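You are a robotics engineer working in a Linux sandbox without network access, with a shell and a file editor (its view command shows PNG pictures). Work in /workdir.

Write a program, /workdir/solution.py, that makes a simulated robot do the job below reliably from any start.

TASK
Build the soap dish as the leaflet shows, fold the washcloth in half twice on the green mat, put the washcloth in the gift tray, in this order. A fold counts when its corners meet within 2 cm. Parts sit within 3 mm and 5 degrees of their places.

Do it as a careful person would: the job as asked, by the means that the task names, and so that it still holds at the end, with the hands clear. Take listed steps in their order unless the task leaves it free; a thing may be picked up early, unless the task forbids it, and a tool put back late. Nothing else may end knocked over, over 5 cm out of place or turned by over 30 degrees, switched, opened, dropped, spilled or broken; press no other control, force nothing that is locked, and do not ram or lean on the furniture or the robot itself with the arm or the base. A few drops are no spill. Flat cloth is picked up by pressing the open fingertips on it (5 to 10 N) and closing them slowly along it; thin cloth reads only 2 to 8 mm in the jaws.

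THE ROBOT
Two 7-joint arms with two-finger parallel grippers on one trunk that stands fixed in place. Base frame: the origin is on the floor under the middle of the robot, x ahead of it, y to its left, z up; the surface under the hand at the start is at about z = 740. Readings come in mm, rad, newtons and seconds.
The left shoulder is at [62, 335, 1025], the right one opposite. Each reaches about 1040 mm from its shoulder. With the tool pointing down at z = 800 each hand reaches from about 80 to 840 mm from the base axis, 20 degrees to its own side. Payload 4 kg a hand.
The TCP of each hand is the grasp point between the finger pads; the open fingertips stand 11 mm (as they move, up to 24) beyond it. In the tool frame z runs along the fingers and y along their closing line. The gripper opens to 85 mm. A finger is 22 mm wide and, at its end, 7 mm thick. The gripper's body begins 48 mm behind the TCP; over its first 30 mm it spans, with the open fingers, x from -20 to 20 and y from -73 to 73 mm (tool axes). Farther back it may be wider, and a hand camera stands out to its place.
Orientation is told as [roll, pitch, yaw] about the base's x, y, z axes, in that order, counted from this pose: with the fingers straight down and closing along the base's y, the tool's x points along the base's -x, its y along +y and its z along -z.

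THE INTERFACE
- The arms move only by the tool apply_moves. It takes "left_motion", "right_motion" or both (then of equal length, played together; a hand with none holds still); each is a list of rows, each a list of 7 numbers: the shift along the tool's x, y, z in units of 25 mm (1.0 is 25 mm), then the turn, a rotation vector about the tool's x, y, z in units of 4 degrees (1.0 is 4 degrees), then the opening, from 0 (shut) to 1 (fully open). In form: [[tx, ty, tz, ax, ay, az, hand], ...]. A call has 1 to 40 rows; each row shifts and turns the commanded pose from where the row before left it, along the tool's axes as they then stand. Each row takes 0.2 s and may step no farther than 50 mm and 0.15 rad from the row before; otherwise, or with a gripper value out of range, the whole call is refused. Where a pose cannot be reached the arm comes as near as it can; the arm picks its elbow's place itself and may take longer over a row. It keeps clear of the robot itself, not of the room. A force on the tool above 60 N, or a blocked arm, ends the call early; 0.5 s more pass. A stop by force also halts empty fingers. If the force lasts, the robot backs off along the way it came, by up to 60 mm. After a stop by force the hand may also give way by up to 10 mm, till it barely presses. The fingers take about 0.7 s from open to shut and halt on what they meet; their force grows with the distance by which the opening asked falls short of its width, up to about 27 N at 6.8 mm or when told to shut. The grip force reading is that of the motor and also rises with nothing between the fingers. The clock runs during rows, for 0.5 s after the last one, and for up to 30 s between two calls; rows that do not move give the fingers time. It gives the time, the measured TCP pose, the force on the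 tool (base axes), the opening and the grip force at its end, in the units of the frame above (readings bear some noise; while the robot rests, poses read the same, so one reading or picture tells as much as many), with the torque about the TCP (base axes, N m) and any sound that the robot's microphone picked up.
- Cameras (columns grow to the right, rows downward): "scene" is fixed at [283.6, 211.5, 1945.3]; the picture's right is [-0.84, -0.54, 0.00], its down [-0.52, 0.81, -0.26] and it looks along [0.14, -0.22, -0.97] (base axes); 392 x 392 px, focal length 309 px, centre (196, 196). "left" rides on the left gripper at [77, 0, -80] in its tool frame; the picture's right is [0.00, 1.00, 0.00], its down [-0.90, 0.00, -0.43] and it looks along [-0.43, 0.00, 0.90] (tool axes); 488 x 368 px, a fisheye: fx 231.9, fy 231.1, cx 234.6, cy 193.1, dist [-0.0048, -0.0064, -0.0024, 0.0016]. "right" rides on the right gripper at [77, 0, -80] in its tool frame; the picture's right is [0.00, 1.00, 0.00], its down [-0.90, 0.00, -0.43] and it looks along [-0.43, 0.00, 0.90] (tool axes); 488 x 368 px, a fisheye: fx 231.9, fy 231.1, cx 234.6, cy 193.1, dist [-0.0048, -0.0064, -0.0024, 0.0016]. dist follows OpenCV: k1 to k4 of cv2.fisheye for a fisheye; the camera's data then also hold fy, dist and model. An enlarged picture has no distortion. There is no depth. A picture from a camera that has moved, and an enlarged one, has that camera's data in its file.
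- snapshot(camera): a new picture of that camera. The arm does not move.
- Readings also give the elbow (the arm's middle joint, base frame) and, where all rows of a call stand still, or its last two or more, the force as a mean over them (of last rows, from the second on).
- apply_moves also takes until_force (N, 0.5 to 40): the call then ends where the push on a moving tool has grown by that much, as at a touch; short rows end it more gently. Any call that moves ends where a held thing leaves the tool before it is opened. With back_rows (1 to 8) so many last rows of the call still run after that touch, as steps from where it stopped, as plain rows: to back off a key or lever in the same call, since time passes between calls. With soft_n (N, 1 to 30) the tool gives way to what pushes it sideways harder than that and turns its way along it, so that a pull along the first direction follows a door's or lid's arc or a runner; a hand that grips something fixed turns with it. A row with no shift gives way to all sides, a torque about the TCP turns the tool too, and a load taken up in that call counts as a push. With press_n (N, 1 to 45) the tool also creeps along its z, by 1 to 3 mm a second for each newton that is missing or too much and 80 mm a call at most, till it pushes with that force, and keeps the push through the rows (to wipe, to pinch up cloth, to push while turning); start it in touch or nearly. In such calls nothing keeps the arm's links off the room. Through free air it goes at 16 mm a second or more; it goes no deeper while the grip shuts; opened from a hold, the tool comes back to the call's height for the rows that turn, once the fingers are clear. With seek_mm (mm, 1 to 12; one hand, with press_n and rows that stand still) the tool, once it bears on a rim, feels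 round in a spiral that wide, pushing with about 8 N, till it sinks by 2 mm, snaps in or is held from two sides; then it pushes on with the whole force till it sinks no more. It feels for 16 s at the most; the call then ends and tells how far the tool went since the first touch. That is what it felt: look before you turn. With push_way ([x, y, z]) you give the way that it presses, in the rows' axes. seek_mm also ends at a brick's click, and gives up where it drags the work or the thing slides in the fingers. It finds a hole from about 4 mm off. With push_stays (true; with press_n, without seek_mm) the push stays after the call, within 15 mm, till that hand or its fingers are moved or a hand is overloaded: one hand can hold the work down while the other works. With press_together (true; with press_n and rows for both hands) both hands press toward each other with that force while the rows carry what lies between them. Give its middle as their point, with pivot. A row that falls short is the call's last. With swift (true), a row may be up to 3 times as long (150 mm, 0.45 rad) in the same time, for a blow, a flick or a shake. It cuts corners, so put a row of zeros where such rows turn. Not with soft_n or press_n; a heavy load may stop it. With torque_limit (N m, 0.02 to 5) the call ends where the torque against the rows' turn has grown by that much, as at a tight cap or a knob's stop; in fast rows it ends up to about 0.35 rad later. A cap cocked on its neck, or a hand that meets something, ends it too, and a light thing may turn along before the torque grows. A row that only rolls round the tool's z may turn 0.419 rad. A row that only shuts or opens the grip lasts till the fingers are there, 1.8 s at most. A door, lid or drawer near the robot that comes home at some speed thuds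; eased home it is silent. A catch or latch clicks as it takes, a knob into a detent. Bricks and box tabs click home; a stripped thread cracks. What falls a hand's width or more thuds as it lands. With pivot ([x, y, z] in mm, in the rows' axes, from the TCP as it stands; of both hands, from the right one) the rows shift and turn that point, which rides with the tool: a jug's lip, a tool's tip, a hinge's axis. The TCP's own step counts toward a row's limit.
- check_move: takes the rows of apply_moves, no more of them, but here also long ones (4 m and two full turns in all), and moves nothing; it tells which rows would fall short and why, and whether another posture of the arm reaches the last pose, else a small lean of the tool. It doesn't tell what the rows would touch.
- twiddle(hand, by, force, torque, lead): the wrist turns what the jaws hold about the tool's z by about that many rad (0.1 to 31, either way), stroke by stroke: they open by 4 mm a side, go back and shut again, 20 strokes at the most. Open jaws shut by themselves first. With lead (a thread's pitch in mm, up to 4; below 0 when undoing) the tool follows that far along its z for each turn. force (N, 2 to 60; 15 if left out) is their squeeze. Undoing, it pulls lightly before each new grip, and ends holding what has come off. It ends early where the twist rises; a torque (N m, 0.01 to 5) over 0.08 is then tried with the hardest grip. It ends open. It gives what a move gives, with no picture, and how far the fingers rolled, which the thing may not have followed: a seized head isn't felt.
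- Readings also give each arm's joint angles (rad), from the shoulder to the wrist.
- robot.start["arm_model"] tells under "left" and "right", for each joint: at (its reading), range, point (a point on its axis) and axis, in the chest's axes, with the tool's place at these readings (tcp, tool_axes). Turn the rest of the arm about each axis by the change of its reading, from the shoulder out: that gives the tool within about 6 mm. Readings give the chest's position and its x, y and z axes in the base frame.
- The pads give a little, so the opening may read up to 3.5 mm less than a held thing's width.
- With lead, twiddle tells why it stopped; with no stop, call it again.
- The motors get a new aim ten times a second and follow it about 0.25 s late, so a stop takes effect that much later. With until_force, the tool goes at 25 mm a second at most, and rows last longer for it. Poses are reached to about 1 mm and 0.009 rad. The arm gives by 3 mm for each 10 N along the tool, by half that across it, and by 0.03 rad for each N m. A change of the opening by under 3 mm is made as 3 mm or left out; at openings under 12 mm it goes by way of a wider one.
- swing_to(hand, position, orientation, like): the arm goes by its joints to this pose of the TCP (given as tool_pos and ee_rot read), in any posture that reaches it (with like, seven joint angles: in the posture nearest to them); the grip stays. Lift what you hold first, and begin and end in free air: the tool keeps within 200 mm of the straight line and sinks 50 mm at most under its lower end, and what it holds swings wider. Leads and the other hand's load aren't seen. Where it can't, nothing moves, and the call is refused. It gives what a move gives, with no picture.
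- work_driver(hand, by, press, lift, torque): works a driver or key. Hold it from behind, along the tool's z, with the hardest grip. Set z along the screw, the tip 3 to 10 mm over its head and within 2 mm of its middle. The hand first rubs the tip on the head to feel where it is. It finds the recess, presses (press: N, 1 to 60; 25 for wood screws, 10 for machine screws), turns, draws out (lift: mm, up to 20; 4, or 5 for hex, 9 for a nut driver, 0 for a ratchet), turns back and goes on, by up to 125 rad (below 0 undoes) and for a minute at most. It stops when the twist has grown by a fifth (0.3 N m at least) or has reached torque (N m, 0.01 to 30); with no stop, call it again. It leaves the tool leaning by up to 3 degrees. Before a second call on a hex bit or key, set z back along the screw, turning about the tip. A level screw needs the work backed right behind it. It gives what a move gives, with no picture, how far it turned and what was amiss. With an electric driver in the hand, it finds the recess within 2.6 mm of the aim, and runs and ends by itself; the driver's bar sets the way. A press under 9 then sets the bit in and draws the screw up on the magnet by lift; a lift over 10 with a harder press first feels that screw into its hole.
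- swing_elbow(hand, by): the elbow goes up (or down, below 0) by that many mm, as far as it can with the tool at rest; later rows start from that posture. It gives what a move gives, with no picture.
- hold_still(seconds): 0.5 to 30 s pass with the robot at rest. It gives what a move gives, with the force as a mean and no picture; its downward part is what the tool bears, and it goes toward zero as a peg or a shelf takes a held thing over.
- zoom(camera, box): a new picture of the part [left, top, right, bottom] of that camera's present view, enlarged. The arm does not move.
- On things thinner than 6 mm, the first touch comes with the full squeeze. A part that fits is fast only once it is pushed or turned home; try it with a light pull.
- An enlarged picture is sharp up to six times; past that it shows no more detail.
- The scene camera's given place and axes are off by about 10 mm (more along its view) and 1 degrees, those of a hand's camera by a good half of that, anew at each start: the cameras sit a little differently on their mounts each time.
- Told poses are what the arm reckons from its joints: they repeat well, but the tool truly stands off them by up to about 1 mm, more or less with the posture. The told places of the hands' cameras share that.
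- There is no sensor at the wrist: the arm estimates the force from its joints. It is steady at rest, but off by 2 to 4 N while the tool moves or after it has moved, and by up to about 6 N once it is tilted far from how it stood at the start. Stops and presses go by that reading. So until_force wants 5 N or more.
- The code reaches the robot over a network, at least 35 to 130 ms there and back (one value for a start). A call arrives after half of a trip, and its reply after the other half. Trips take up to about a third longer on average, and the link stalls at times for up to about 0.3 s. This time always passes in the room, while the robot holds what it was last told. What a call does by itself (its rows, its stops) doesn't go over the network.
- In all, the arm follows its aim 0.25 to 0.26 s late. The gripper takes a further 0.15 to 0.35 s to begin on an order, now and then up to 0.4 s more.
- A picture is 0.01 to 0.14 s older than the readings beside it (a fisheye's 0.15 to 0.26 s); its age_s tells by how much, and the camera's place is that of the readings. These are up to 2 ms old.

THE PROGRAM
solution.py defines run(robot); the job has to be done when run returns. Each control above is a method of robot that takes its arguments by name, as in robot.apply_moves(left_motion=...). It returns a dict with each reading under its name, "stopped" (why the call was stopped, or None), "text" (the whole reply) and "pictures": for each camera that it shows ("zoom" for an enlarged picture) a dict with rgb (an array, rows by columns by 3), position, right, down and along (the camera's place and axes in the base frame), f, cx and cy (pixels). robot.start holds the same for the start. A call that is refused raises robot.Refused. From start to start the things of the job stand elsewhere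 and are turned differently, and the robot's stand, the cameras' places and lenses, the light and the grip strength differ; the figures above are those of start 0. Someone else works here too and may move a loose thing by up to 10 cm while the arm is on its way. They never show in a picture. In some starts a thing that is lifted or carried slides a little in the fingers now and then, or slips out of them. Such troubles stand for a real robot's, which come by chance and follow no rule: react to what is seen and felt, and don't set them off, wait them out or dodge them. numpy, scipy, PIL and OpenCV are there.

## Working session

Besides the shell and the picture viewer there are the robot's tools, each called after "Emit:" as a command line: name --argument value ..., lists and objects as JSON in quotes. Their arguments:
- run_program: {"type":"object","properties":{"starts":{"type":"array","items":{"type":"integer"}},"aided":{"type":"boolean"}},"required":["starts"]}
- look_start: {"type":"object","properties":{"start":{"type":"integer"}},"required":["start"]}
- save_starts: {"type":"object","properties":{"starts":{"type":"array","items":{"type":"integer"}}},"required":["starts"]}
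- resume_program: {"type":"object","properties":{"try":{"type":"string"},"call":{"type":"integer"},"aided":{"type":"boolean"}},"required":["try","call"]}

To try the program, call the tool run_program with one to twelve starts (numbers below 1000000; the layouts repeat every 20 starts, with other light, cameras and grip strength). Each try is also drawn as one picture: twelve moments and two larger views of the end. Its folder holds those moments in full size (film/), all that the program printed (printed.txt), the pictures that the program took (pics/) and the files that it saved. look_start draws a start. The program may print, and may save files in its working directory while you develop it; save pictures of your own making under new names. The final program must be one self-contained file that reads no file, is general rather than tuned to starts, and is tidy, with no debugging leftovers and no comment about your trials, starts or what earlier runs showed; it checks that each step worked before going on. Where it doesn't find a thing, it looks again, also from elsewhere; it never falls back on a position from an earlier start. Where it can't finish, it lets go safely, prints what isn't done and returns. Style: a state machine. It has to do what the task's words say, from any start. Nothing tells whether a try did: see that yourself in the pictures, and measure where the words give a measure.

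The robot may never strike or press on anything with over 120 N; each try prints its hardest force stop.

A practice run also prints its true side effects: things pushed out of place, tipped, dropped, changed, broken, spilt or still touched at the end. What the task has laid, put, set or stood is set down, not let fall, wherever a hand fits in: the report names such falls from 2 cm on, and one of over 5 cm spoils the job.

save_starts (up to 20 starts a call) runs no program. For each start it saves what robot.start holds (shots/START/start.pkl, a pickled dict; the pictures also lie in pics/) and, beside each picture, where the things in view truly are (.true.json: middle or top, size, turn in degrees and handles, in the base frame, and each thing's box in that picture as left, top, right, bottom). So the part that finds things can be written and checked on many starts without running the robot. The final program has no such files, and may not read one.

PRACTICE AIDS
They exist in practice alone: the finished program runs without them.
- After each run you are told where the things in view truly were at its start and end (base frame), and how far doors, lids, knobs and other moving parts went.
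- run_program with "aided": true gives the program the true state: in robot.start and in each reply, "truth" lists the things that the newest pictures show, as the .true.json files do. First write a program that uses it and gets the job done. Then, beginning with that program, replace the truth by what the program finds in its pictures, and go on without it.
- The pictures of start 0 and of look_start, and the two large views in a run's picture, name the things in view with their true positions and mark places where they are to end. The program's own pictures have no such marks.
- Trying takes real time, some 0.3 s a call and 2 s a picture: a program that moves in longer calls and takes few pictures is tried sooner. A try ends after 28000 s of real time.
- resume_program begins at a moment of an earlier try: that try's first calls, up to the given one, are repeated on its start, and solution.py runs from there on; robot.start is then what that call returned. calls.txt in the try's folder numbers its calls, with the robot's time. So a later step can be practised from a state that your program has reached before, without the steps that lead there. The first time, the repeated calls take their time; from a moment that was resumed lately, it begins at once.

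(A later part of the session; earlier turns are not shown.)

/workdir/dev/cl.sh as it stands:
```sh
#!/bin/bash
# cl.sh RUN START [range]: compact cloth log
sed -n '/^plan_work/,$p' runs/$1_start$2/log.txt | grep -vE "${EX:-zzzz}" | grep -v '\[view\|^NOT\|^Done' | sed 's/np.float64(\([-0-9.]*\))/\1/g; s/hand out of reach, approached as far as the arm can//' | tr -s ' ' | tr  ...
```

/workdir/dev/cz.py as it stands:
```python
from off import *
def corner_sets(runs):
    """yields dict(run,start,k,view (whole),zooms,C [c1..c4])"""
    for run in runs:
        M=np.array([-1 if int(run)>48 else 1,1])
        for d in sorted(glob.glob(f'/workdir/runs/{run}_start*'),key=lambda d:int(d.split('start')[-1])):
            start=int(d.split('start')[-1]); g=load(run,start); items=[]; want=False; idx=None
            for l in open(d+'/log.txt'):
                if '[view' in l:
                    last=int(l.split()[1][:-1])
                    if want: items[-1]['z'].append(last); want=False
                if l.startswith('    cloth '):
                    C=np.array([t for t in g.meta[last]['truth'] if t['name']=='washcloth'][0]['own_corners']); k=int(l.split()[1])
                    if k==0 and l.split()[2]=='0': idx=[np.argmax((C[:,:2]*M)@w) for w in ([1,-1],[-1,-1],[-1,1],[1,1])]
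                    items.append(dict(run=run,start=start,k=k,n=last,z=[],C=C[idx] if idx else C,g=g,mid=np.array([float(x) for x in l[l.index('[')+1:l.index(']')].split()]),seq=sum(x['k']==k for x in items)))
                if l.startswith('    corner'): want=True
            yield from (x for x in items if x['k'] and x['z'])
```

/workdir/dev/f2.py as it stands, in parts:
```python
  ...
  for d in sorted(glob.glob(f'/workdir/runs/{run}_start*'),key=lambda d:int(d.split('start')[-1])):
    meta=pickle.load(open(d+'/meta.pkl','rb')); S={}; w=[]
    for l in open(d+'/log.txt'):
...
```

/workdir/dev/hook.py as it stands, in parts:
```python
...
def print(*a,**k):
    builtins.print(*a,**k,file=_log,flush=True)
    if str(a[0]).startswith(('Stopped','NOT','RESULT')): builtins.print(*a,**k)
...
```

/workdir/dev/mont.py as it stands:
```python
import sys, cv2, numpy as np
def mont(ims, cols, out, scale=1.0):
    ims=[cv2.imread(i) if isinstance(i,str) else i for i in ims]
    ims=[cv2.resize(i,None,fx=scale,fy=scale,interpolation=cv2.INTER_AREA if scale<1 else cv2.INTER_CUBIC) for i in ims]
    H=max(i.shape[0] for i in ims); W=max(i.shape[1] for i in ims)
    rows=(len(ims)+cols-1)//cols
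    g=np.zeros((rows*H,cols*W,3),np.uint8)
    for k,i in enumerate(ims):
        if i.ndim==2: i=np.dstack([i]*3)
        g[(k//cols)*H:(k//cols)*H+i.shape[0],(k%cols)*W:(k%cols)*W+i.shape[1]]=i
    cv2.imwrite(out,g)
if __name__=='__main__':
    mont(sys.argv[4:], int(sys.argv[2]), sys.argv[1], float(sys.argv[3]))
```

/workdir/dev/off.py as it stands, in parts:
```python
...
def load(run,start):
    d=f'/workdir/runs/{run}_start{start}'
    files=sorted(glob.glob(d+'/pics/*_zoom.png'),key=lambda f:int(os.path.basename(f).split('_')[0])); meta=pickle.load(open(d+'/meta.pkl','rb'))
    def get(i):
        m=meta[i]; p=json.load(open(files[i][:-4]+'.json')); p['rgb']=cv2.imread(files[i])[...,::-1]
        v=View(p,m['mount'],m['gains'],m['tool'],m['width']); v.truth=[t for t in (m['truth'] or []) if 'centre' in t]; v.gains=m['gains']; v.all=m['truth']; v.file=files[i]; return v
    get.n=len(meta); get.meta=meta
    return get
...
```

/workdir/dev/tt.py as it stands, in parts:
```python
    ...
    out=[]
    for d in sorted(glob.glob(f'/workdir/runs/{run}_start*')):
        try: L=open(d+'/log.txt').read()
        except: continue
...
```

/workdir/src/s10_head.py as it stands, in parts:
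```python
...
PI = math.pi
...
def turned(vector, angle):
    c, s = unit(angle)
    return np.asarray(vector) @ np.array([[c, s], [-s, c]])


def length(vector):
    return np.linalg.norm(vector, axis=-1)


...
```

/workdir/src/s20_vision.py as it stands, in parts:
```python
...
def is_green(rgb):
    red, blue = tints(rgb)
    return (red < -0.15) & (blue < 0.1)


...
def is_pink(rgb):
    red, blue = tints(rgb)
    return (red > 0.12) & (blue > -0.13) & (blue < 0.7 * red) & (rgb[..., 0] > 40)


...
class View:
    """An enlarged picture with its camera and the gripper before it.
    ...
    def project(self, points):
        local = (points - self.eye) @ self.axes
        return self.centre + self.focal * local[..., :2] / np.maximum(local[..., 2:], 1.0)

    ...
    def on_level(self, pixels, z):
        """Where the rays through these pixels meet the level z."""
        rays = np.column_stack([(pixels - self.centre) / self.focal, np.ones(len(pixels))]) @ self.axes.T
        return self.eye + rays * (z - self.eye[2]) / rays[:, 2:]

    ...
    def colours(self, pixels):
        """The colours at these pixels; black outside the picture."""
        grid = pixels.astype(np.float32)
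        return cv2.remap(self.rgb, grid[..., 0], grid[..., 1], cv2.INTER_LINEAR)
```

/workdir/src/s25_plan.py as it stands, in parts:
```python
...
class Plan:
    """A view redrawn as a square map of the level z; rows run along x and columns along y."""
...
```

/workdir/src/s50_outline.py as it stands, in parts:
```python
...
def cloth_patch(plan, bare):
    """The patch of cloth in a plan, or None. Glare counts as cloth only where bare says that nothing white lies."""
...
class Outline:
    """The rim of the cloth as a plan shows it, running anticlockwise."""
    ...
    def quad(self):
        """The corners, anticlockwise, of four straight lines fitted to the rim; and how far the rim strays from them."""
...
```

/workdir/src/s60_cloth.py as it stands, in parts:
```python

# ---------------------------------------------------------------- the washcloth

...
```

```bash
cd /workdir; cat > dev/fs.py <<'E'
"""fs.py RUN : per start fold statistics from truth; +x toward robot, +y right"""
import sys,glob,pickle,re,numpy as np
M=np.array([-1,-1,1]); f=lambda v:','.join(str(int(round(x))) for x in v)
for run in sys.argv[1:]:
 for d in sorted(glob.glob(f'/workdir/runs/{run}_start*'),key=lambda d:int(d.split('start')[-1])):
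    meta=pickle.load(open(d+'/meta.pkl','rb')); var=''; out=d.split('start')[-1]+':'; pk=-1; w=''
    for l in open(d+'/log.txt'):
        if '[view' in l: last=int(l.split()[1][:-1])
        if 'variant' in l: var=l.split()[1]
        if l.startswith('pack '): var='P'
        if l.startswith('    down') or l.startswith('    hang '): w=l.split('[')[1].strip(']\n').replace(', ','/')
        if l.startswith('    cloth '):
            k=int(l.split()[1]); sh=l.split()[2]; C=np.array([t for t in meta[last]['truth'] if t['name']=='washcloth'][0]['own_corners'])*M
            if k==0:
                if sh=='0': idx=[np.argmax(C[:,:2]@x) for x in ([1,1],[-1,1],[-1,-1],[1,-1])]; C0=C[idx]
                continue
            C=C[idx]; sp=np.linalg.norm(C[:,None,:2]-C[None,:,:2],axis=-1).max()
            if k==1: out+=f'\n   o{idx[0]}{idx[1]} F1 R {f((C[1]-C[0])[:2])} L {f((C[2]-C[3])[:2])} sl {f((C-C0)[[0,3],0])}'; B=C
            else: out+=f' | {var} w{w} a {f((C[1]-C[0])[:2])} 41 {f(C[3]-C[0])} b {f((C[2]-C[3])[:2])} T{np.linalg.norm((C[1]+C[2]-C[0]-C[3])[:2]):.0f}'+(f' sl {f((C[0]-B[0])[:2])}' if var!='P' else '')+f' S{sp:.0f}'
            if sh=='None': out+=' X'
    print(out.replace(':\n  ',':'))
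E
python3 dev/fs.py 050; for s in 101 104 105 107 110; do echo == $s; grep -v '^ ' runs/050_start$s/log.txt | cut -d' ' -f1 | cut -c1-4 | tr '\n' ' ' | sed 's/find //g'; done; grep -h '!!' runs/050_start*/log.txt | cut -c1-150 | sort | uniq -c | sort -rn | head
```

```text
100: o03 F1 R 0,12 L 7,12 sl 18,-7 | A w8.0/7.1 a 0,12 41 -3,3,31 b 3,19 T31 sl 0,7 S22 X
   o21 F1 R -9,15 L 4,12 sl 14,-8 | B w6.3/7.1 a -7,15 41 -7,3,28 b 5,12 T27 sl 0,0 S17
101: o03 F1 R -1,11 L 6,15 sl 17,-9 | B w7.7/4.4 a 0,11 41 3,-24,19 b -2,28 T39 sl 3,4 S35 X
102: o03 F1 R -3,11 L 4,14 sl 13,-3 | A w6.8/7.2 a -3,11 41 -3,-4,31 b 0,17 T28 sl 0,10 S17 X
   o01 F1 R -7,12 L 0,13 sl 10,-5 | B w6.5/7.6 a -5,12 41 -4,4,30 b -4,10 T24 sl 6,0 S16
103: o03 F1 R -3,14 L 5,14 sl 13,-8 | B w8.4/6.7 a -2,14 41 -4,1,20 b 2,12 T26 sl 2,5 S14
   o21 F1 R -9,13 L -5,20 sl 13,-5 | A w9.3/6.4 a -5,14 41 -1,7,31 b -6,7 T24 sl 1,5 S16
104: o03 F1 R -8,13 L 7,17 sl 18,-11 | A w8.0/7.0 a -9,13 41 -3,-3,29 b 2,13 T27 sl 1,6 S17
105: o03 F1 R -2,11 L 1,14 sl 10,-6 | B w6.2/6.2 a -5,9 41 5,-4,25 b -4,9 T20 sl -11,53 S16
106: o03 F1 R -2,10 L 0,11 sl 12,-3 | A w5.9/6.8 a -1,10 41 6,-7,29 b -5,21 T32 sl -4,10 S22
   o12 F1 R -7,14 L -2,17 sl 15,-6 | B w10.3/5.9 a -3,14 41 6,-2,27 b -4,10 T25 sl -3,4 S18
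107: o03 F1 R 0,13 L 8,18 sl 16,-11 | B w6.0/12.8 a 1,14 41 -106,-90,34 b 109,88 T150 sl 4,-3 S149 X
108: o03 F1 R 0,14 L 6,14 sl 13,-9 | A w8.6/7.0 a 0,15 41 -6,2,31 b 3,20 T35 sl 2,5 S22 X
   o01 F1 R -4,13 L 3,14 sl 12,-1 | B w8.2/4.3 a -4,13 41 7,-24,17 b -8,33 T48 sl 2,31 S39
109: o03 F1 R 0,11 L 1,13 sl 10,-5 | B w8.1/7.6 a 1,11 41 2,-4,27 b -1,11 T22 sl 1,3 S15
   o12 F1 R -8,12 L 4,17 sl 12,-6 | A w10.8/6.9 a -4,12 41 -4,0,33 b 4,9 T21 sl 0,7 S13
110: o03 F1 R -6,12 L 3,16 sl 15,-8 | A w7.9/7.2 a -5,12 41 -3,1,29 b 2,17 T29 sl 2,4 S18 X
111: o03 F1 R -2,11 L 4,13 sl 16,-7 | B w6.8/6.4 a -2,12 41 -4,-2,27 b 2,16 T28 sl 2,6 S16 X
   o01 F1 R -3,12 L 0,11 sl 12,-2 | A w7.2/6.8 a -1,12 41 0,-2,31 b 0,19 T31 sl -1,14 S19 X
== 101
get_ cali moun moun surv insp plan open open fold fold shak open open open == 104
get_ cali moun moun surv insp plan open open fold fold shak open shak open open == 105
get_ cali moun moun surv insp plan open open fold fold shak open open open open open shak == 107
get_ cali moun moun surv insp plan open open fold fold shak Stop == 110
get_ cali moun moun surv insp plan open open fold fold shak open open open open open shak       1   !! strained {'right': array([-6.04,  6.7 ,  3.9 , -0.  ,  0.01,  0.01]), 'left': array([ -3.54, -18.4 ,   1.8 ,  -0.  ,   0.01,  -0.04])}
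      1   !! strained {'right': array([ 2.76, 22.3 ,  9.7 , -0.02,  0.  ,  0.01]), 'left': array([ -6.34, -14.6 ,  -3.  ,  -0.02,   0.  ,  -0.01])}
      1   !! strained {'right': array([ 0.86, 12.8 ,  4.7 ,  0.  , -0.01,  0.01]), 'left': array([ -3.04, -10.4 ,   0.8 ,  -0.01,  -0.  ,  -0.01])}
      1   !! strained {'right': array([ 0.46, 20.  ,  8.2 , -0.01, -0.  ,  0.01]), 'left': array([ -3.74, -15.1 ,  -2.  ,  -0.01,  -0.01,  -0.01])}
      1   !! strained {'right': array([ -11.6 , -119.73,  113.1 ,    0.  ,   -0.01,    0.58])}
      1   !! strained {'right': array([  -1.4,   -2. , -100.3,   -0. ,   -0. ,    0. ])}
      1   !! strained {'left': array([ 3.3 , 13.1 , -0.4 ,  0.  , -0.02,  0.01]), 'right': array([  3.  , -12.6 ,  -3.2 ,  -0.  ,  -0.02,  -0.01])}
      1   !! strained {'left': array([ 3.  , 28.5 ,  0.5 , -0.  , -0.04,  0.03]), 'right': array([  7.7 , -24.9 ,  -5.4 ,  -0.  ,  -0.05,  -0.01])}
      1   !! strained {'left': array([   7.1 , -116.1 ,   -1.5 ,    0.  ,    0.07,    0.  ]), 'right': array([ -11.7 , -119.43,   34.2 ,    0.  ,   -0.  ,    
      1   !! stopped in row 7 (right hand): the held thing left the tool; the commanded pose is now the measured one
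```

```bash
cd /workdir; export EX='agrees|touch|pinch |lifted|TRUE|corner|variant|pinched|laid|down'; for s in 101 104 105 107 110; do echo == $s; dev/cl.sh 050 $s '7,$'; done 2>&1 | cut -c1-420
```

```text
== 101
F 191.0| cloth 0 None [493. 79.] area 0.441 [143. 227. 100. 315.] 35.1|open_out 196.0| edge 0.27 0 0.16 [30. -9.]
F 225.6| cloth 0 None [495. 76.] area 0.429 [142. 221. 98. 305.] 31.1|open_out 229.4| edge 0.42 0 0.13 [ 28. -10.]| hanging [5.6 6.0]
F 263.0| cloth 0 None [530. 49.] area 0.672 [285. 284. 75. 306.] 47.8|open_out 266.7| edge 0.77 0 -0.02 [ 1. -15.]| hanging [6.8 4.1]
F 302.1|
== 104
F 200.1| cloth 0 None [598. 353.] area 0.321 [143. 137. 169. 156.] 21.5|open_out 202.5|shake_out 202.5
F 231.3| cloth 0 None [578. 247.] area 0.443 [190. 300. 61. 269.] 66.3|open_out 234.9| edge 0.19 0 0.5 [58. 2.]| hanging [6.7 6.7]
F 272.2| cloth 0 None [608. 214.] area 0.684 [152. 278. 233. 241.] 32.4|open_out 277.1| edge 0.90 3 0.42 [-65. -62.]| hanging [3.8 3.8]
F 311.9|
== 105
F 170.6| cloth 0 None [439. 36.] area 0.273 [133. 148. 138. 134.] 6.7|open_out 172.9| edge 0.30 0 -1.0 [139. 106.]
F 182.3| cloth 0 None [574. 144.] area 0.274 [134. 147. 139. 134.] 7.3|open_out 185.1| edge 0.34 0 -0.05 [2. 0.]| !! strained {'right': array([ 0.46 20.  8.2  -0.01 -0.  0.01]) 'left': array([ -3.74 -15.1  -2.  -0.01 -0.01 -0.01])}| hanging [4.3 2.7]| !! strained {'right': array([-6.04 6.7  3.9  -0.  0.01 0.01]) 'left': array([ -3.54 -18.4  1.8  -0.  0.01 -0.04])}| !! strained {'left': array([ 3.  28.5  0.5  -0.  -0.
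F 218.8| cloth 0 None [560. 89.] area 0.587 [268. 283. 37. 286.] 52.2|open_out 230.8| edge 0.71 3 -0.56 [-87. 103.]
F 239.9| cloth 0 None [497. 135.] area 0.601 [276. 281. 17. 318.] 47.5|open_out 242.0| edge 0.72 3 -0.3 [-16. 44.]| hanging [4.7 3.9]
F 276.2| cloth 0 None [536. 149.] area 0.998 [260. 262. 268. 268.] 5.6|open_out 280.0|shake_out 280.0
F 306.1|
== 107
F 170.0|Stopped: it found no way there; nothing moved|
== 110
F 178.3| cloth 0 None [554. -89.] area 0.280 [138. 154. 135. 133.] 6.8|open_out 180.9| edge 0.38 0 -0.77 [128. 89.]
F 189.9| cloth 0 None [679. 3.] area 0.278 [137. 152. 135. 134.] 9.5|open_out 193.7| edge 0.29 0 -0.01 [ 0. -1.]| !! strained {'right': array([ 2.76 22.3  9.7  -0.02 0.  0.01]) 'left': array([ -6.34 -14.6  -3.  -0.02 0.  -0.01])}| hanging [5.6 8.5]| !! stopped in row 7 (right hand): the held thing left the tool; the commanded pose is now the measured one
F 224.1| cloth 0 None [514. 109.] area 0.308 [162. 147. 122. 163.] 13.8|open_out 236.7| edge 0.36 3 0.46 [ 74. -108.]
F 245.2| cloth 0 None [585. 6.] area 0.326 [165. 163. 119. 162.] 22.0|open_out 247.2| edge 0.27 0 0.01 [98. -3.]| !! strained {'right': array([ 0.86 12.8  4.7  0.  -0.01 0.01]) 'left': array([ -3.04 -10.4  0.8  -0.01 -0.  -0.01])}| hanging [6.5 5.9]| !! strained {'left': array([ 3.3  13.1  -0.4  0.  -0.02 0.01]) 'right': array([ 3.  -12.6  -3.2  -0.  -0.02 -0.01])}
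F 279.1| cloth 0 None [673. 12.] area 0.703 [259. 277. 175. 220.] 33.6|open_out 294.2|shake_out 294.2| !! stopped in row 4 (left hand): the held thing left the tool; the commanded pose is now the measured one
F 313.5|
```

```bash
cd /workdir; ls runs/050_start101/c*.png runs/050_start110/c*.png runs/050_start105/c*.png | wc -l; python3 dev/mont.py v/a.png 7 0.42 $(for s in 101 104 105 110; do for i in 4 5 6 7 8 9 10; do f=runs/050_start$s/c$i.png; [ -f $f ] && echo $f || echo dev/blank.png; done; done)
```

```text
28
```

View /workdir/v/a.png

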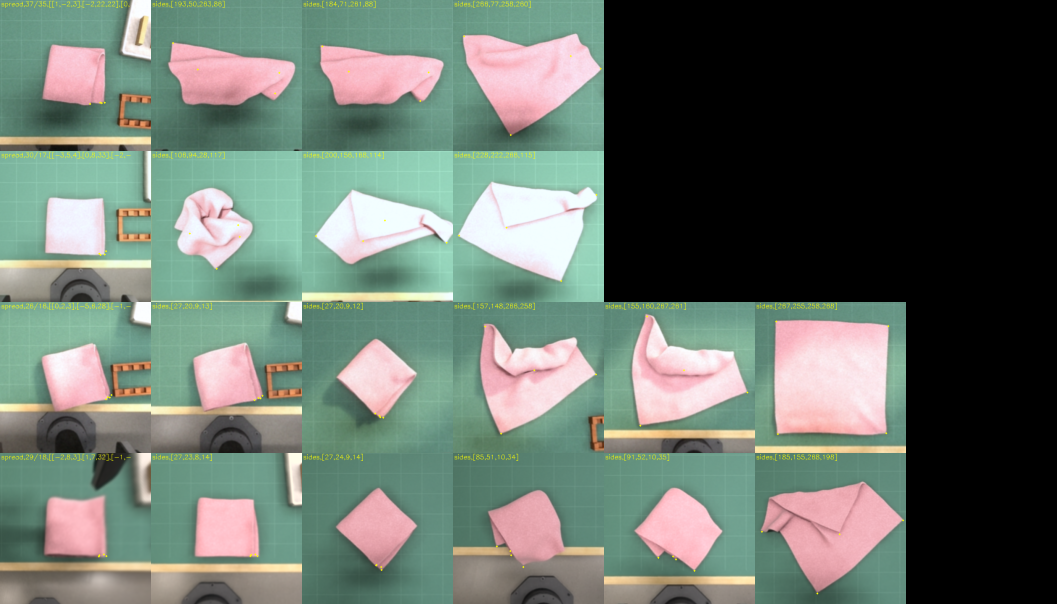

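```bash
cd /workdir; for s in 105 107 110 104; do echo == $s; sed -n '/^shake_out/,/^find_cloth/p' runs/050_start$s/log.txt | grep -v view | head -9| sed 's/np.float64(\([-0-9.]*\))/\1/g' | tr -s ' \n' ' ' | cut -c1-500; echo; done; tail -8 runs/050_start107/calls.txt | cut -c1-260; grep -h -A3 '^shake_out' runs/050_start*/log.txt | grep agrees | tr -s ' \n' ' '
```

```text
== 105
shake_out 153.0 agrees 80 1.0 touch [(5.8, 4.6)] pinch [(4.1, 5.6, 0.0)] lifted [0.0] find_cloth 170.6 shake_out 280.0 agrees 84 1.0 touch [(-4.2, 2.6)] 

== 107
shake_out 154.6 agrees 85 1.0 touch [(7.1, 3.7)] pinch [(3.8, 6.7, 0.0)] lifted [0.0] find_cloth 170.0 

== 110
shake_out 155.2 agrees 84 1.0 touch [(5.8, 3.8)] pinch [(4.7, 5.5, 2.9)] lifted [0.0] find_cloth 178.3 shake_out 294.2 agrees 119 0.92 touch [(-4.3, 2.7)] 

== 104
shake_out 169.1 agrees 80 1.0 touch [(5.6, 2.8)] pinch [(4.1, 6.1, 4.5)] lifted [3.8] !! stopped in row 37 (left hand): the held thing left the tool; the commanded pose is now the measured one find_cloth 200.1 shake_out 202.5 agrees 77 0.77 

79 161.4 s apply_moves
80 164.6 s apply_moves
81 165.9 s apply_moves
82 168.7 s apply_moves
83 170.0 s apply_moves
84 170.9 s apply_moves
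85 176.3 s swing_to
86 177.1 s apply_moves
 agrees 80 1.0 agrees 81 1.0 agrees 81 1.0 agrees 85 1.0 agrees 80 1.0 agrees 77 0.77 agrees 80 1.0 agrees 84 1.0 agrees 85 0.93 agrees 85 1.0 agrees 84 1.0 agrees 81 1.0 agrees 84 1.0 agrees 119 0.92 agrees 81 1.0 
```

```bash
cd /workdir; sed -n '/^fold/,$p' runs/050_start107/log.txt | grep -v 'view\|agrees\|corner' | sed 's/np.float64(\([-0-9.]*\))/\1/g' | tr -s ' ' | cut -c1-230 | tail -24; grep -l 'strained' runs/050_start*/log.txt
```

```text
 variant B
fold 116.0
 lies [-12. -27.] 0.03
 touch [(2.8, 1.1), (4.0, 0.3)]
 pinch [(1.6, 8.2, 6.8), (2.1, 8.1, 13.2)]
 lifted [6.4, 12.4]
 pinched [6.4, 12.4]
 down [6.0, 12.8]
 open [72.4, 72.4]
find_cloth 142.9
 cloth 2 None [427. 43.] area 0.256 [131. 147. 130. 127.] 6.5
 TRUE open 0.28 spread 152/149 [[-26, -20, 4], [80, 70, 38], [-28, -18, 17], [-26, -34, 9]]
 !! right hand out of reach, approached as far as the arm can: row 9 (row 9: joint 6, 7 at its end (1 is at the shoulder); short by 4.0 mm and 0.017 rad)
 !! strained {'left': array([ 7.1 , -116.1 , -1.5 , 0. , 0.07, 0. ]), 'right': array([ -11.7 , -119.43, 34.2 , 0. , -0. , 0.58])}
 !! right hand out of reach, approached as far as the arm can: row 1 (row 1: joint 6, 7 at its end (1 is at the shoulder); short by 32.0 mm and 0.105 rad)
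 !! strained {'right': array([ -11.6 , -119.73, 113.1 , 0. , -0.01, 0.58])}
 !! right hand out of reach, approached as far as the arm can: row 1 (row 1: joint 6, 7 at its end (1 is at the shoulder); short by 21.0 mm and 0.0 rad)
 !! strained {'right': array([ -1.4, -2. , -100.3, -0. , -0. , 0. ])}
shake_out 154.6
 touch [(7.1, 3.7)]
 pinch [(3.8, 6.7, 0.0)]
 lifted [0.0]
find_cloth 170.0
Stopped: it found no way there; nothing moved
runs/050_start105/log.txt
runs/050_start107/log.txt
runs/050_start110/log.txt
```

View /workdir/runs/050_start107/film.png

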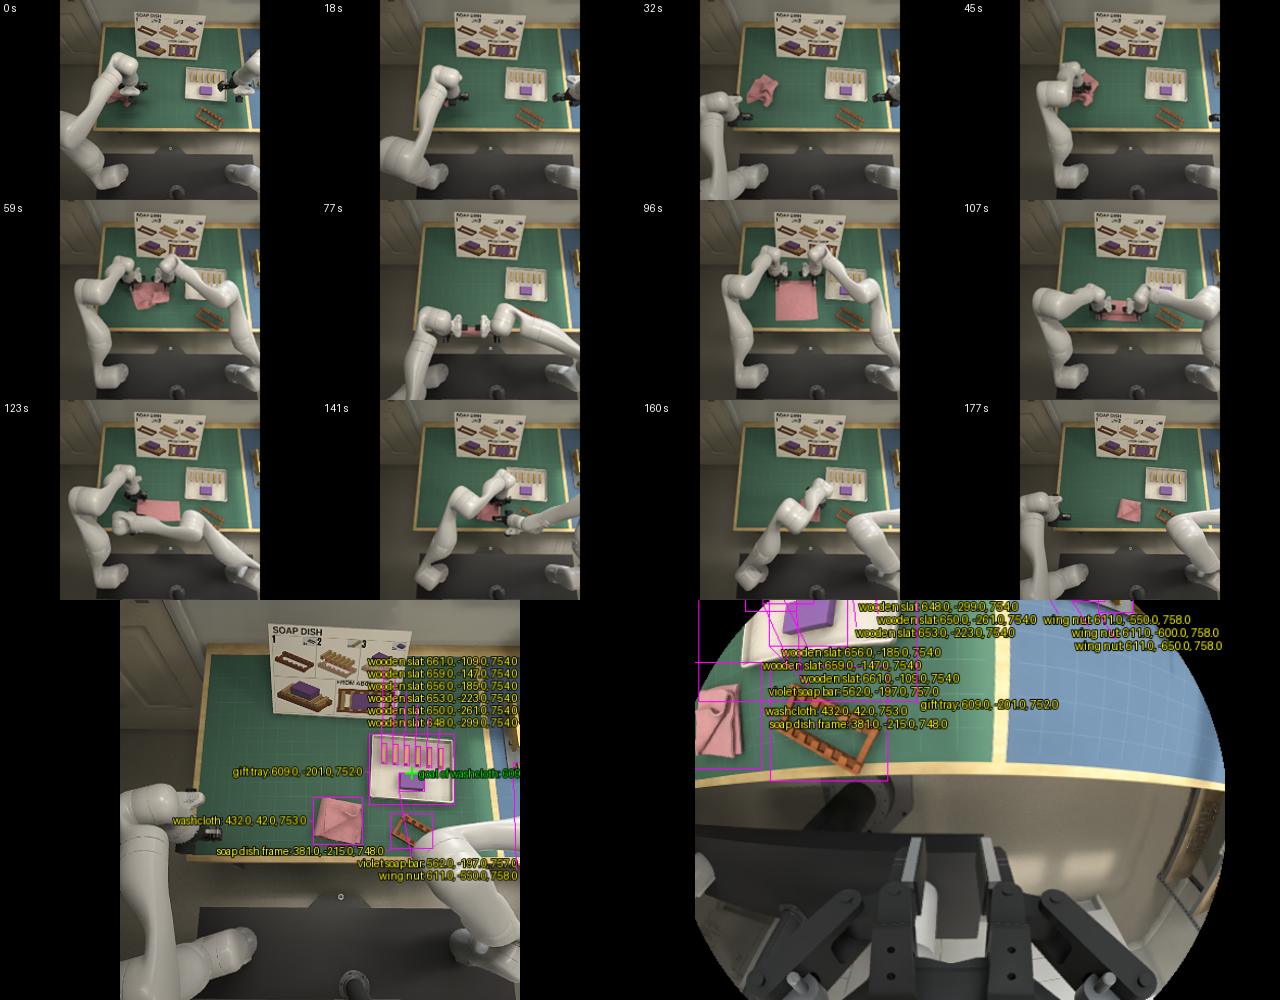

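```bash
cd /workdir; cat > /tmp/a.py <<'E'
import sys; sys.path.insert(0,'/workdir/dev')
from cz import *
ims=[]
for it in corner_sets(['050']):
    if it['k']==2 and len(it['z'])>1 and it['start']!=107:
      for z,h in ((0,110),(1,170)):
        v=it['g'](it['z'][z]); im=np.ascontiguousarray(v.rgb[...,::-1].clip(0,255).astype(np.uint8))
        for n,(u,col) in enumerate(zip(v.project(it['C']),[(255,0,0),(0,255,0),(0,255,255),(255,255,255)])): cv2.circle(im,tuple(int(x) for x in u),2+z,col,-1)
        c=v.project(it['C']).mean(0).astype(int); c=np.clip(c,h,488-h); ims.append(cv2.resize(im[c[1]-h:c[1]+h,c[0]-h:c[0]+h],(200,200),interpolation=cv2.INTER_AREA))
ims=ims[:30]
cv2.imwrite('/workdir/v/a.png',np.vstack([np.hstack(ims[i:i+6]) for i in range(0,len(ims)//6*6,6)]))
E
python3 /tmp/a.py
```

```text
(no output)
```

View /workdir/v/a.png

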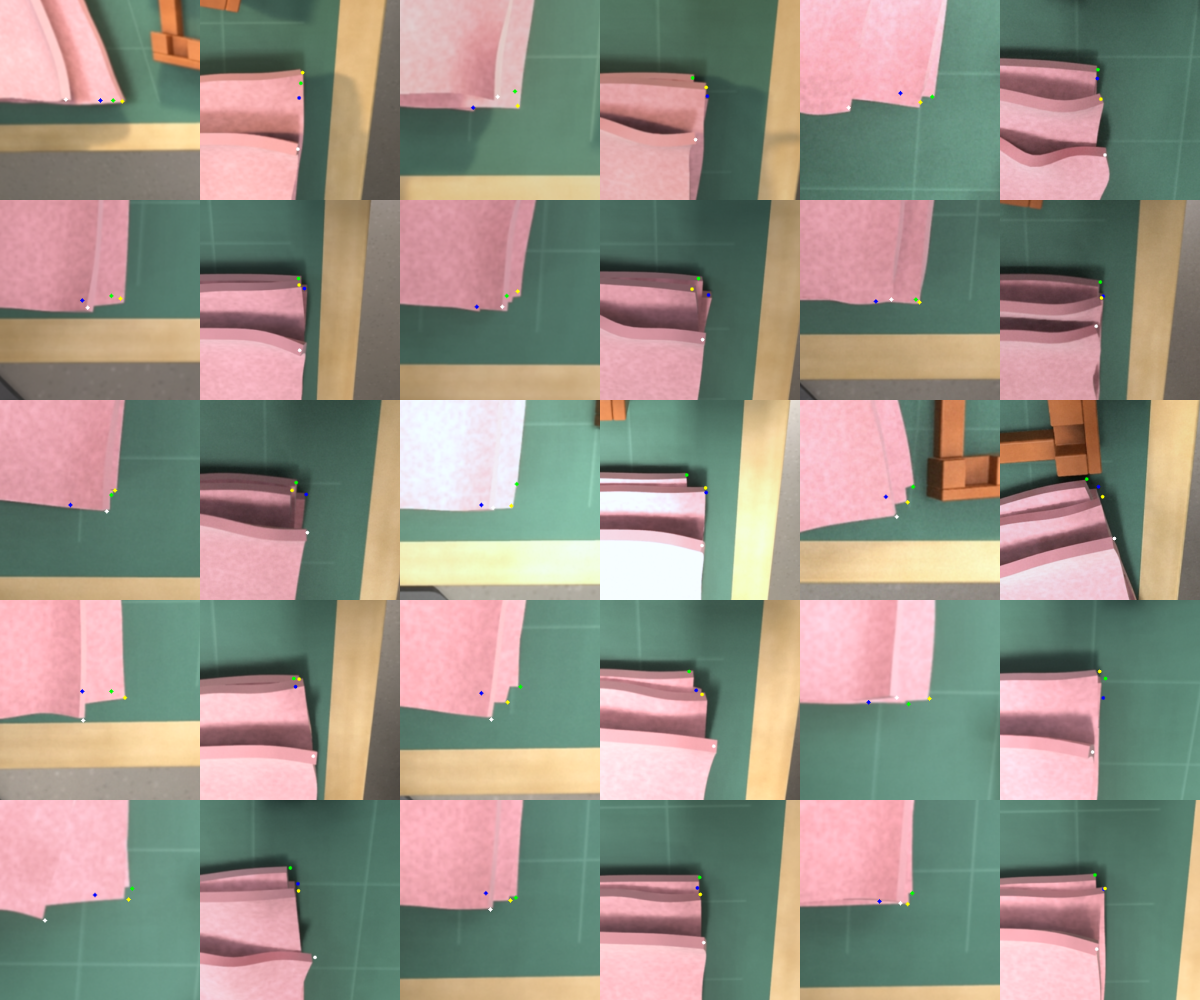

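```bash
cd /workdir; cat > dev/hv.py <<'E'
from cz import *
import pickle
def collect(runs):
    S=[]
    for it in corner_sets(runs):
        g=it['g']; v=g(it['n']); k=it['k']
        plan=Plan(v,it['mid'],200,740+4.5*2**k); edge=[t for m in g.meta for t in m['truth'] or [] if t['name']=='green mat'][0]['top'][0]-368
        patch=cloth_patch(plan,plan.xy[...,0]>edge)
        if patch is None: continue
        o=Outline(plan,patch); q,stray=o.quad()
        if q is None: continue
        it=dict(it); it.pop('g'); it.update(view=v,zs=[g(z) for z in it['z']],q=q,stray=stray,points=o.points)
        for x in [v]+it['zs']: x.rgb=x.rgb.astype(np.float16)
        S.append(it)
    return S
if __name__=='__main__':
    S=collect(sys.argv[1:]); pickle.dump([{**s,'view':s['view'].__dict__,'zs':[z.__dict__ for z in s['zs']]} for s in S],open('/tmp/hv.pkl','wb')); print(len(S))
def loadS(f='/tmp/hv.pkl'):
    S=pickle.load(open(f,'rb'))
    def mk(d): v=View.__new__(View); v.__dict__.update(d); v.rgb=v.rgb.astype(np.float32); return v
    for s in S: s['view']=mk(s['view']); s['zs']=[mk(z) for z in s['zs']]
    return S
E
python3 dev/hv.py 047 048 049 050; cat > /tmp/a.py <<'E'
import sys; sys.path.insert(0,'/workdir/dev')
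from hv import *
R=[]
for s in loadS():
    if s['k']!=2: continue
    C,q=s['C'],s['q']; sp=length(C[:,None,:2]-C[None,:,:2]).max()
    if sp>32: continue
    i=np.argmin(length(q-C[:,:2].mean(0))); o=q[i]; a,b=q[i-1],q[(i+1)%4]
    f=b if (int(s['run'])<49) else a   # corner along the near edge
    u=(o-f)/length(o-f); w=turned(u,PI/2); w=w*np.sign(w@(o-q.mean(0)))
    L=(C[:,:2]-o)@np.column_stack([u,w]); W=length(o-f); far=a if f is b else b
    R.append([int(s['run']),s['seq'],abs(u[1]),W,L[0,0]+L[3,0]+2*W,L[1:3,0].max(),length(o-far),L[:,1].max(),L[:,1].max()-L[:,1].min(),sp,np.ptp(L[:,0])])
R=np.array(R); np.set_printoptions(precision=1)
for name,m in (('old',R[:,0]<49),('49 fold',(R[:,0]==49)&(R[:,1]==0)),('49 pack',(R[:,0]==49)&(R[:,1]>0)),('50',R[:,0]==50)):
    print(name,m.sum(),'\n',R[m,2:].mean(0),'\n',R[m,2:].std(0))
print(np.corrcoef(R[:,[3,6,8,9,10]].T).round(2)*100)
E
python3 /tmp/a.py
```

```text
190
old 42 
 [  1.  142.8 255.2  -0.5 132.7   0.7   9.8  18.9  17.6] 
 [0.  3.  2.5 1.3 1.8 1.6 4.5 4.7 4. ]
49 fold 12 
 [  1.  144.  252.4  -1.4 133.4  -0.9   6.9  20.9  19.7] 
 [0.  3.3 3.  1.3 3.4 0.9 6.7 3.3 2.2]
49 pack 28 
 [  1.  145.  253.1  -2.6 132.   -0.9   9.1  20.3  18.8] 
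 [0.  3.  3.8 1.5 2.9 1.6 5.6 3.6 3. ]
50 16 
 [  1.  142.  255.3   0.6 133.2  -0.3   5.7  17.4  16.5] 
 [0.  3.9 2.9 2.  2.4 1.5 2.7 2.7 3. ]
[[100. -51. -25.  27.  55.]
 [-51. 100.  56.  32.   0.]
 [-25.  56. 100.  57.  18.]
 [ 27.  32.  57. 100.  86.]
 [ 55.   0.  18.  86. 100.]]
```

```bash
cd /workdir; cat > /tmp/a.py <<'E'
import sys; sys.path.insert(0,'/workdir/dev')
from hv import *
def frame(s):
    C,q=s['C'],s['q']
    i=np.argmin(length(q-C[:,:2].mean(0))); o=q[i]; a,b=q[i-1],q[(i+1)%4]
    f=b if (int(s['run'])<49) else a; far=a if f is b else b
    u=(o-f)/length(o-f); w=(o-far)/length(o-far)
    return o,u,w,length(o-f),length(o-far)
G=0.25
def strip(v,o,u,w,z):
    U=np.arange(-50,12,G); V=np.arange(-50,12,G)
    P=o+U[None,:,None]*u+V[:,None,None]*w
    return v.colours(v.project(np.dstack([P,np.full(P.shape[:2],z)]))),U,V
if __name__=='__main__':
  ims=[]
  for s in loadS():
    if s['k']!=2 or int(s['run'])<49: continue
    C=s['C']; sp=length(C[:,None,:2]-C[None,:,:2]).max()
    if sp>32: continue
    o,u,w,W,X=frame(s); v=s['zs'][0]; im,U,V=strip(v,o,u,w,764)
    L=np.log(im[...,1]+5); g=ndimage.gaussian_filter(L,(8,2.5),order=(0,1))
    im=np.repeat((128+g*9000).clip(0,255)[...,None],3,2).astype(np.uint8)
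    for c,col in zip(C,[(255,0,0),(0,255,0),(0,255,255),(0,0,255)]):
        p=v.on_level(v.project(c[None]),764)[0,:2]; l=np.linalg.solve(np.column_stack([u,w]),p-o); cv2.circle(im,(int((l[0]+50)/G),int((l[1]+50)/G)),4,col,-1)
    im=cv2.resize(im,(140,140),interpolation=cv2.INTER_AREA); cv2.putText(im,'%d'%np.degrees(np.arctan2((v.eye[:2]-o)@u,v.eye[2]-764)),(2,14),0,0.5,(0,0,255)); ims.append(im)
  cv2.imwrite('/workdir/v/a.png',np.vstack([np.hstack(ims[i:i+8]) for i in range(0,len(ims)//8*8,8)]))
E
cp /tmp/a.py dev/hm.py; python3 /tmp/a.py
```

```text
(no output)
```

View /workdir/v/a.png

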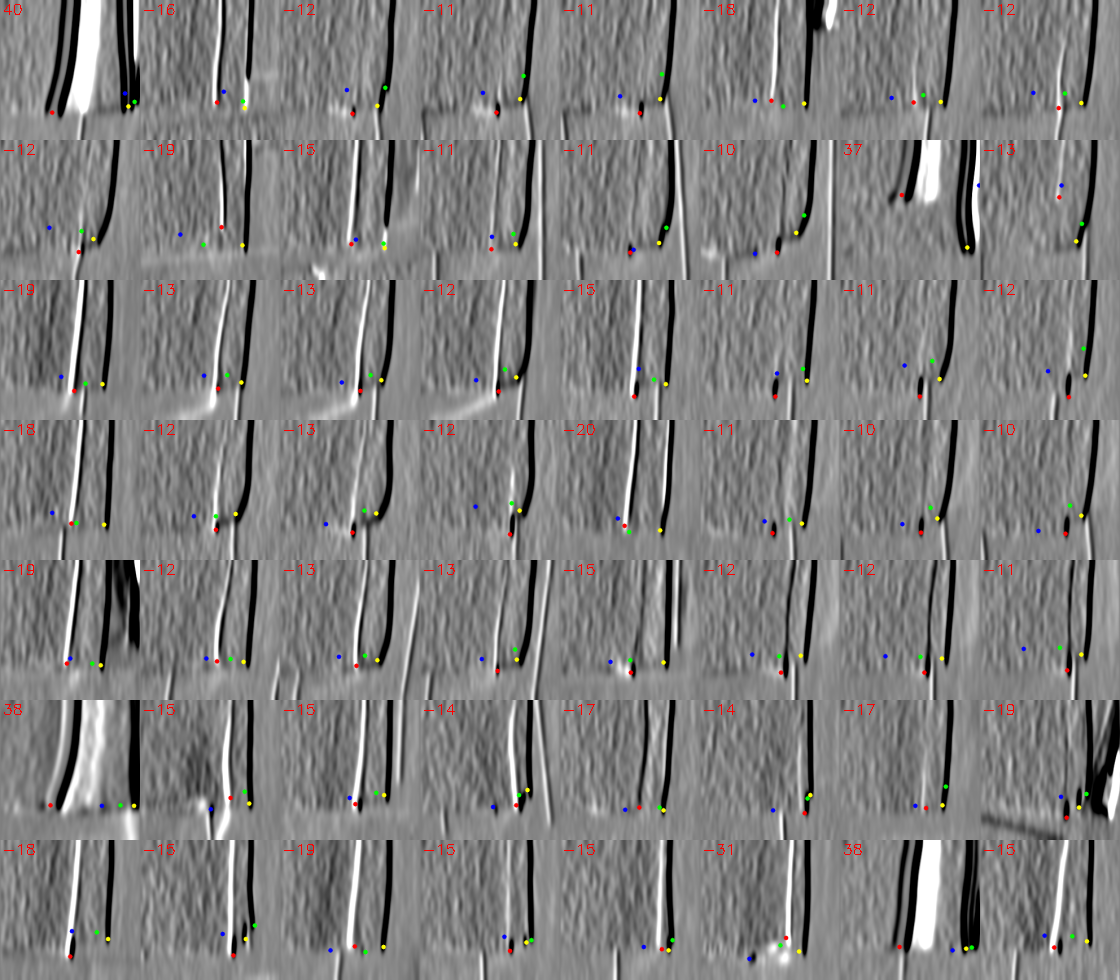

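```bash
cd /workdir; cat > /tmp/a.py <<'E'
import sys; sys.path.insert(0,'/workdir/dev')
from hv import *
D={}
for s in loadS():
    if s['k']!=2: continue
    v=s['view']; p=Plan(v,s['q'].mean(0),45,760); raw=p.rgb/v.gains
    D.setdefault((s['run'],s['start']),[]).append((is_pink(p.rgb).mean(),np.median(raw.reshape(-1,3),0)))
L=sorted((min(x,key=lambda t:t[0])+(k,) for k,x in D.items()),key=lambda t:-t[1][1])
for f,c,k in L[:12]: print(k,round(f,2),c.round())
print(len(L),L[len(L)//2][1])
E
python3 /tmp/a.py; python3 - <<'E'
import sys; sys.path.insert(0,'/workdir/dev')
from off import *
g=load('050',104)
ims=[]
for i in range(g.n):
    v=g(i); m=g.meta[i]; raw=v.rgb/v.gains; gr=is_green(v.rgb)
    print(i,m['hand'][0],round(v.eye[2]-740),int(np.median(raw[gr][:,1])) if gr.any() else 0,end=' | ')
    if i>28: break
E
```

```text
('049', 81) 0.0 [254. 254. 255.]
('050', 104) 0.0 [254. 243. 239.]
('049', 87) 0.04 [254. 238. 236.]
('050', 109) 1.0 [254. 229. 248.]
('047', 65) 0.37 [254. 226. 221.]
('047', 69) 1.0 [254. 213. 242.]
('050', 105) 0.66 [254. 212. 214.]
('050', 108) 1.0 [255. 211. 216.]
('050', 106) 1.0 [254. 210. 231.]
('049', 90) 1.0 [254. 209. 220.]
('049', 86) 1.0 [254. 204. 212.]
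('047', 64) 1.0 [254. 203. 217.]
45 [252.4  187.44 193.68]
0 l 240 200 | 1 r 241 162 | 2 l 330 211 | 3 r 330 176 | 4 l 240 169 | 5 r 241 158 | 6 r 350 176 | 7 r 292 150 | 8 r 292 215 | 9 l 348 205 | 10 l 349 195 | 11 r 187 199 | 12 l 165 161 | 13 l 350 174 | 14 l 163 156 | 15 r 192 184 | 16 l 348 187 | 17 l 349 194 | 18 l 349 198 | 19 l 348 191 | 20 l 348 168 | 21 l 348 195 | 22 l 150 154 | 23 r 108 157 | 24 l 349 180 | 25 l 349 173 | 26 r 176 159 | 27 l 170 165 | 28 l 348 193 | 29 l 171 143 | 
```

```bash
cd /workdir; cat > /tmp/a.py <<'E'
import sys; sys.path.insert(0,'/workdir/dev')
from hv import *
np.set_printoptions(precision=1)
S=loadS(); R=[]
for s in S:
    if s['k']!=1 or int(s['run'])<49: continue
    C,q=s['C'],s['q']; q=np.roll(q,-np.argmax(q@[-1,-1]),0); sd=length(q-np.roll(q,-1,0))
    R.append([*sd,s['stray'],*-(C[1]-C[0])[:2],*-(C[2]-C[3])[:2]])
R=np.array(R); print('right crease left near stray ax ay bx by'); print(R.mean(0),R.std(0),R.min(0),R.max(0),sep='\n'); print((np.corrcoef(R.T)[5:,:5]*100).round())
print(R[np.argsort(-np.maximum(length(R[:,5:7]),length(R[:,7:9])))[:5]])
R=[]
for s in S:
    if s['k']!=2 or int(s['run'])<49: continue
    C,q=s['C'],s['q']; q=np.roll(q,-np.argmin(length(q-C[:,:2].mean(0))),0); sd=length(q-np.roll(q,-1,0))
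    R.append([*sd,s['stray'],length(C[:,None,:2]-C[None,:,:2]).max()])
R=np.array(R); m=R[:,5]<=20; print('hem crease fold near stray S'); print(R[m].mean(0),R[m].std(0),R[m].min(0),R[m].max(0),sep='\n'); print(R[R[:,5]>23])
E
python3 /tmp/a.py
```

```text
right crease left near stray ax ay bx by
[129.5 271.8 133.5 277.1   5.1  -0.9  10.5   4.9  12.3]
[2.1 1.3 2.5 3.2 1.3 5.6 3.  4.7 3.5]
[127.  268.3 129.3 267.3   2.9  -9.    2.   -5.    6. ]
[139.4 273.6 137.8 281.8   7.2  20.   15.   17.   20. ]
[[ 59.  31.  71. -83. -14.]
 [-50.   8. -54.  90.  40.]
 [ 40.  25.  84. -46.  25.]
 [-43. -12. -53.  77.  46.]]
[[128.4 270.5 129.3 280.6   6.   -9.   13.   -5.   20. ]
 [139.4 272.9 136.9 267.3   6.2  20.    3.   17.    6. ]
 [127.5 273.4 134.9 279.3   6.9  -0.   13.    8.   18. ]
 [130.5 270.8 137.8 274.5   5.8   4.    8.   15.   12. ]
 [130.8 272.9 133.3 279.3   6.7  -8.   13.    7.   17. ]]
hem crease fold near stray S
[132.3 133.1 130.9 143.1   5.2  16.9]
[2.3 1.7 2.1 3.4 1.4 1.6]
[129.  129.1 127.7 134.3   2.6  12.6]
[138.3 136.1 135.7 147.9   8.4  19.4]
[[130.  141.8 136.5 165.   13.5  77.1]
 [136.1 143.4 135.4 171.5  18.2  93.3]
 [130.1 177.4 143.3 200.3  16.2 158. ]
 [133.  139.4 131.2 146.2   6.2  25.7]
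 [132.8 144.  135.6 166.1  15.8  89.6]
 [130.8 149.  134.1 171.8  16.6  99.4]
 [128.  152.8 135.5 174.4  16.4 107. ]
 [134.8 135.  130.2 145.    8.1  28.6]
 [143.5 131.4 139.7 135.1   4.4  29.4]
 [144.  136.1 143.4 134.8   9.7  26.9]
 [147.2 130.8 133.8 162.2  18.9  66.3]
 [146.3 133.2 133.9 159.5  18.9  69.6]
 [130.7 135.7 130.9 149.8   6.6  23.5]
 [132.2 133.5 130.8 146.4   5.6  25.1]
 [131.9 135.3 131.2 145.9   5.5  26.1]
 [133.3 128.8 131.1 146.1   8.1  35.1]
 [129.8 127.  130.7 147.    6.6 149.2]
 [131.5 134.8 131.7 142.9   5.6  38.6]]
```

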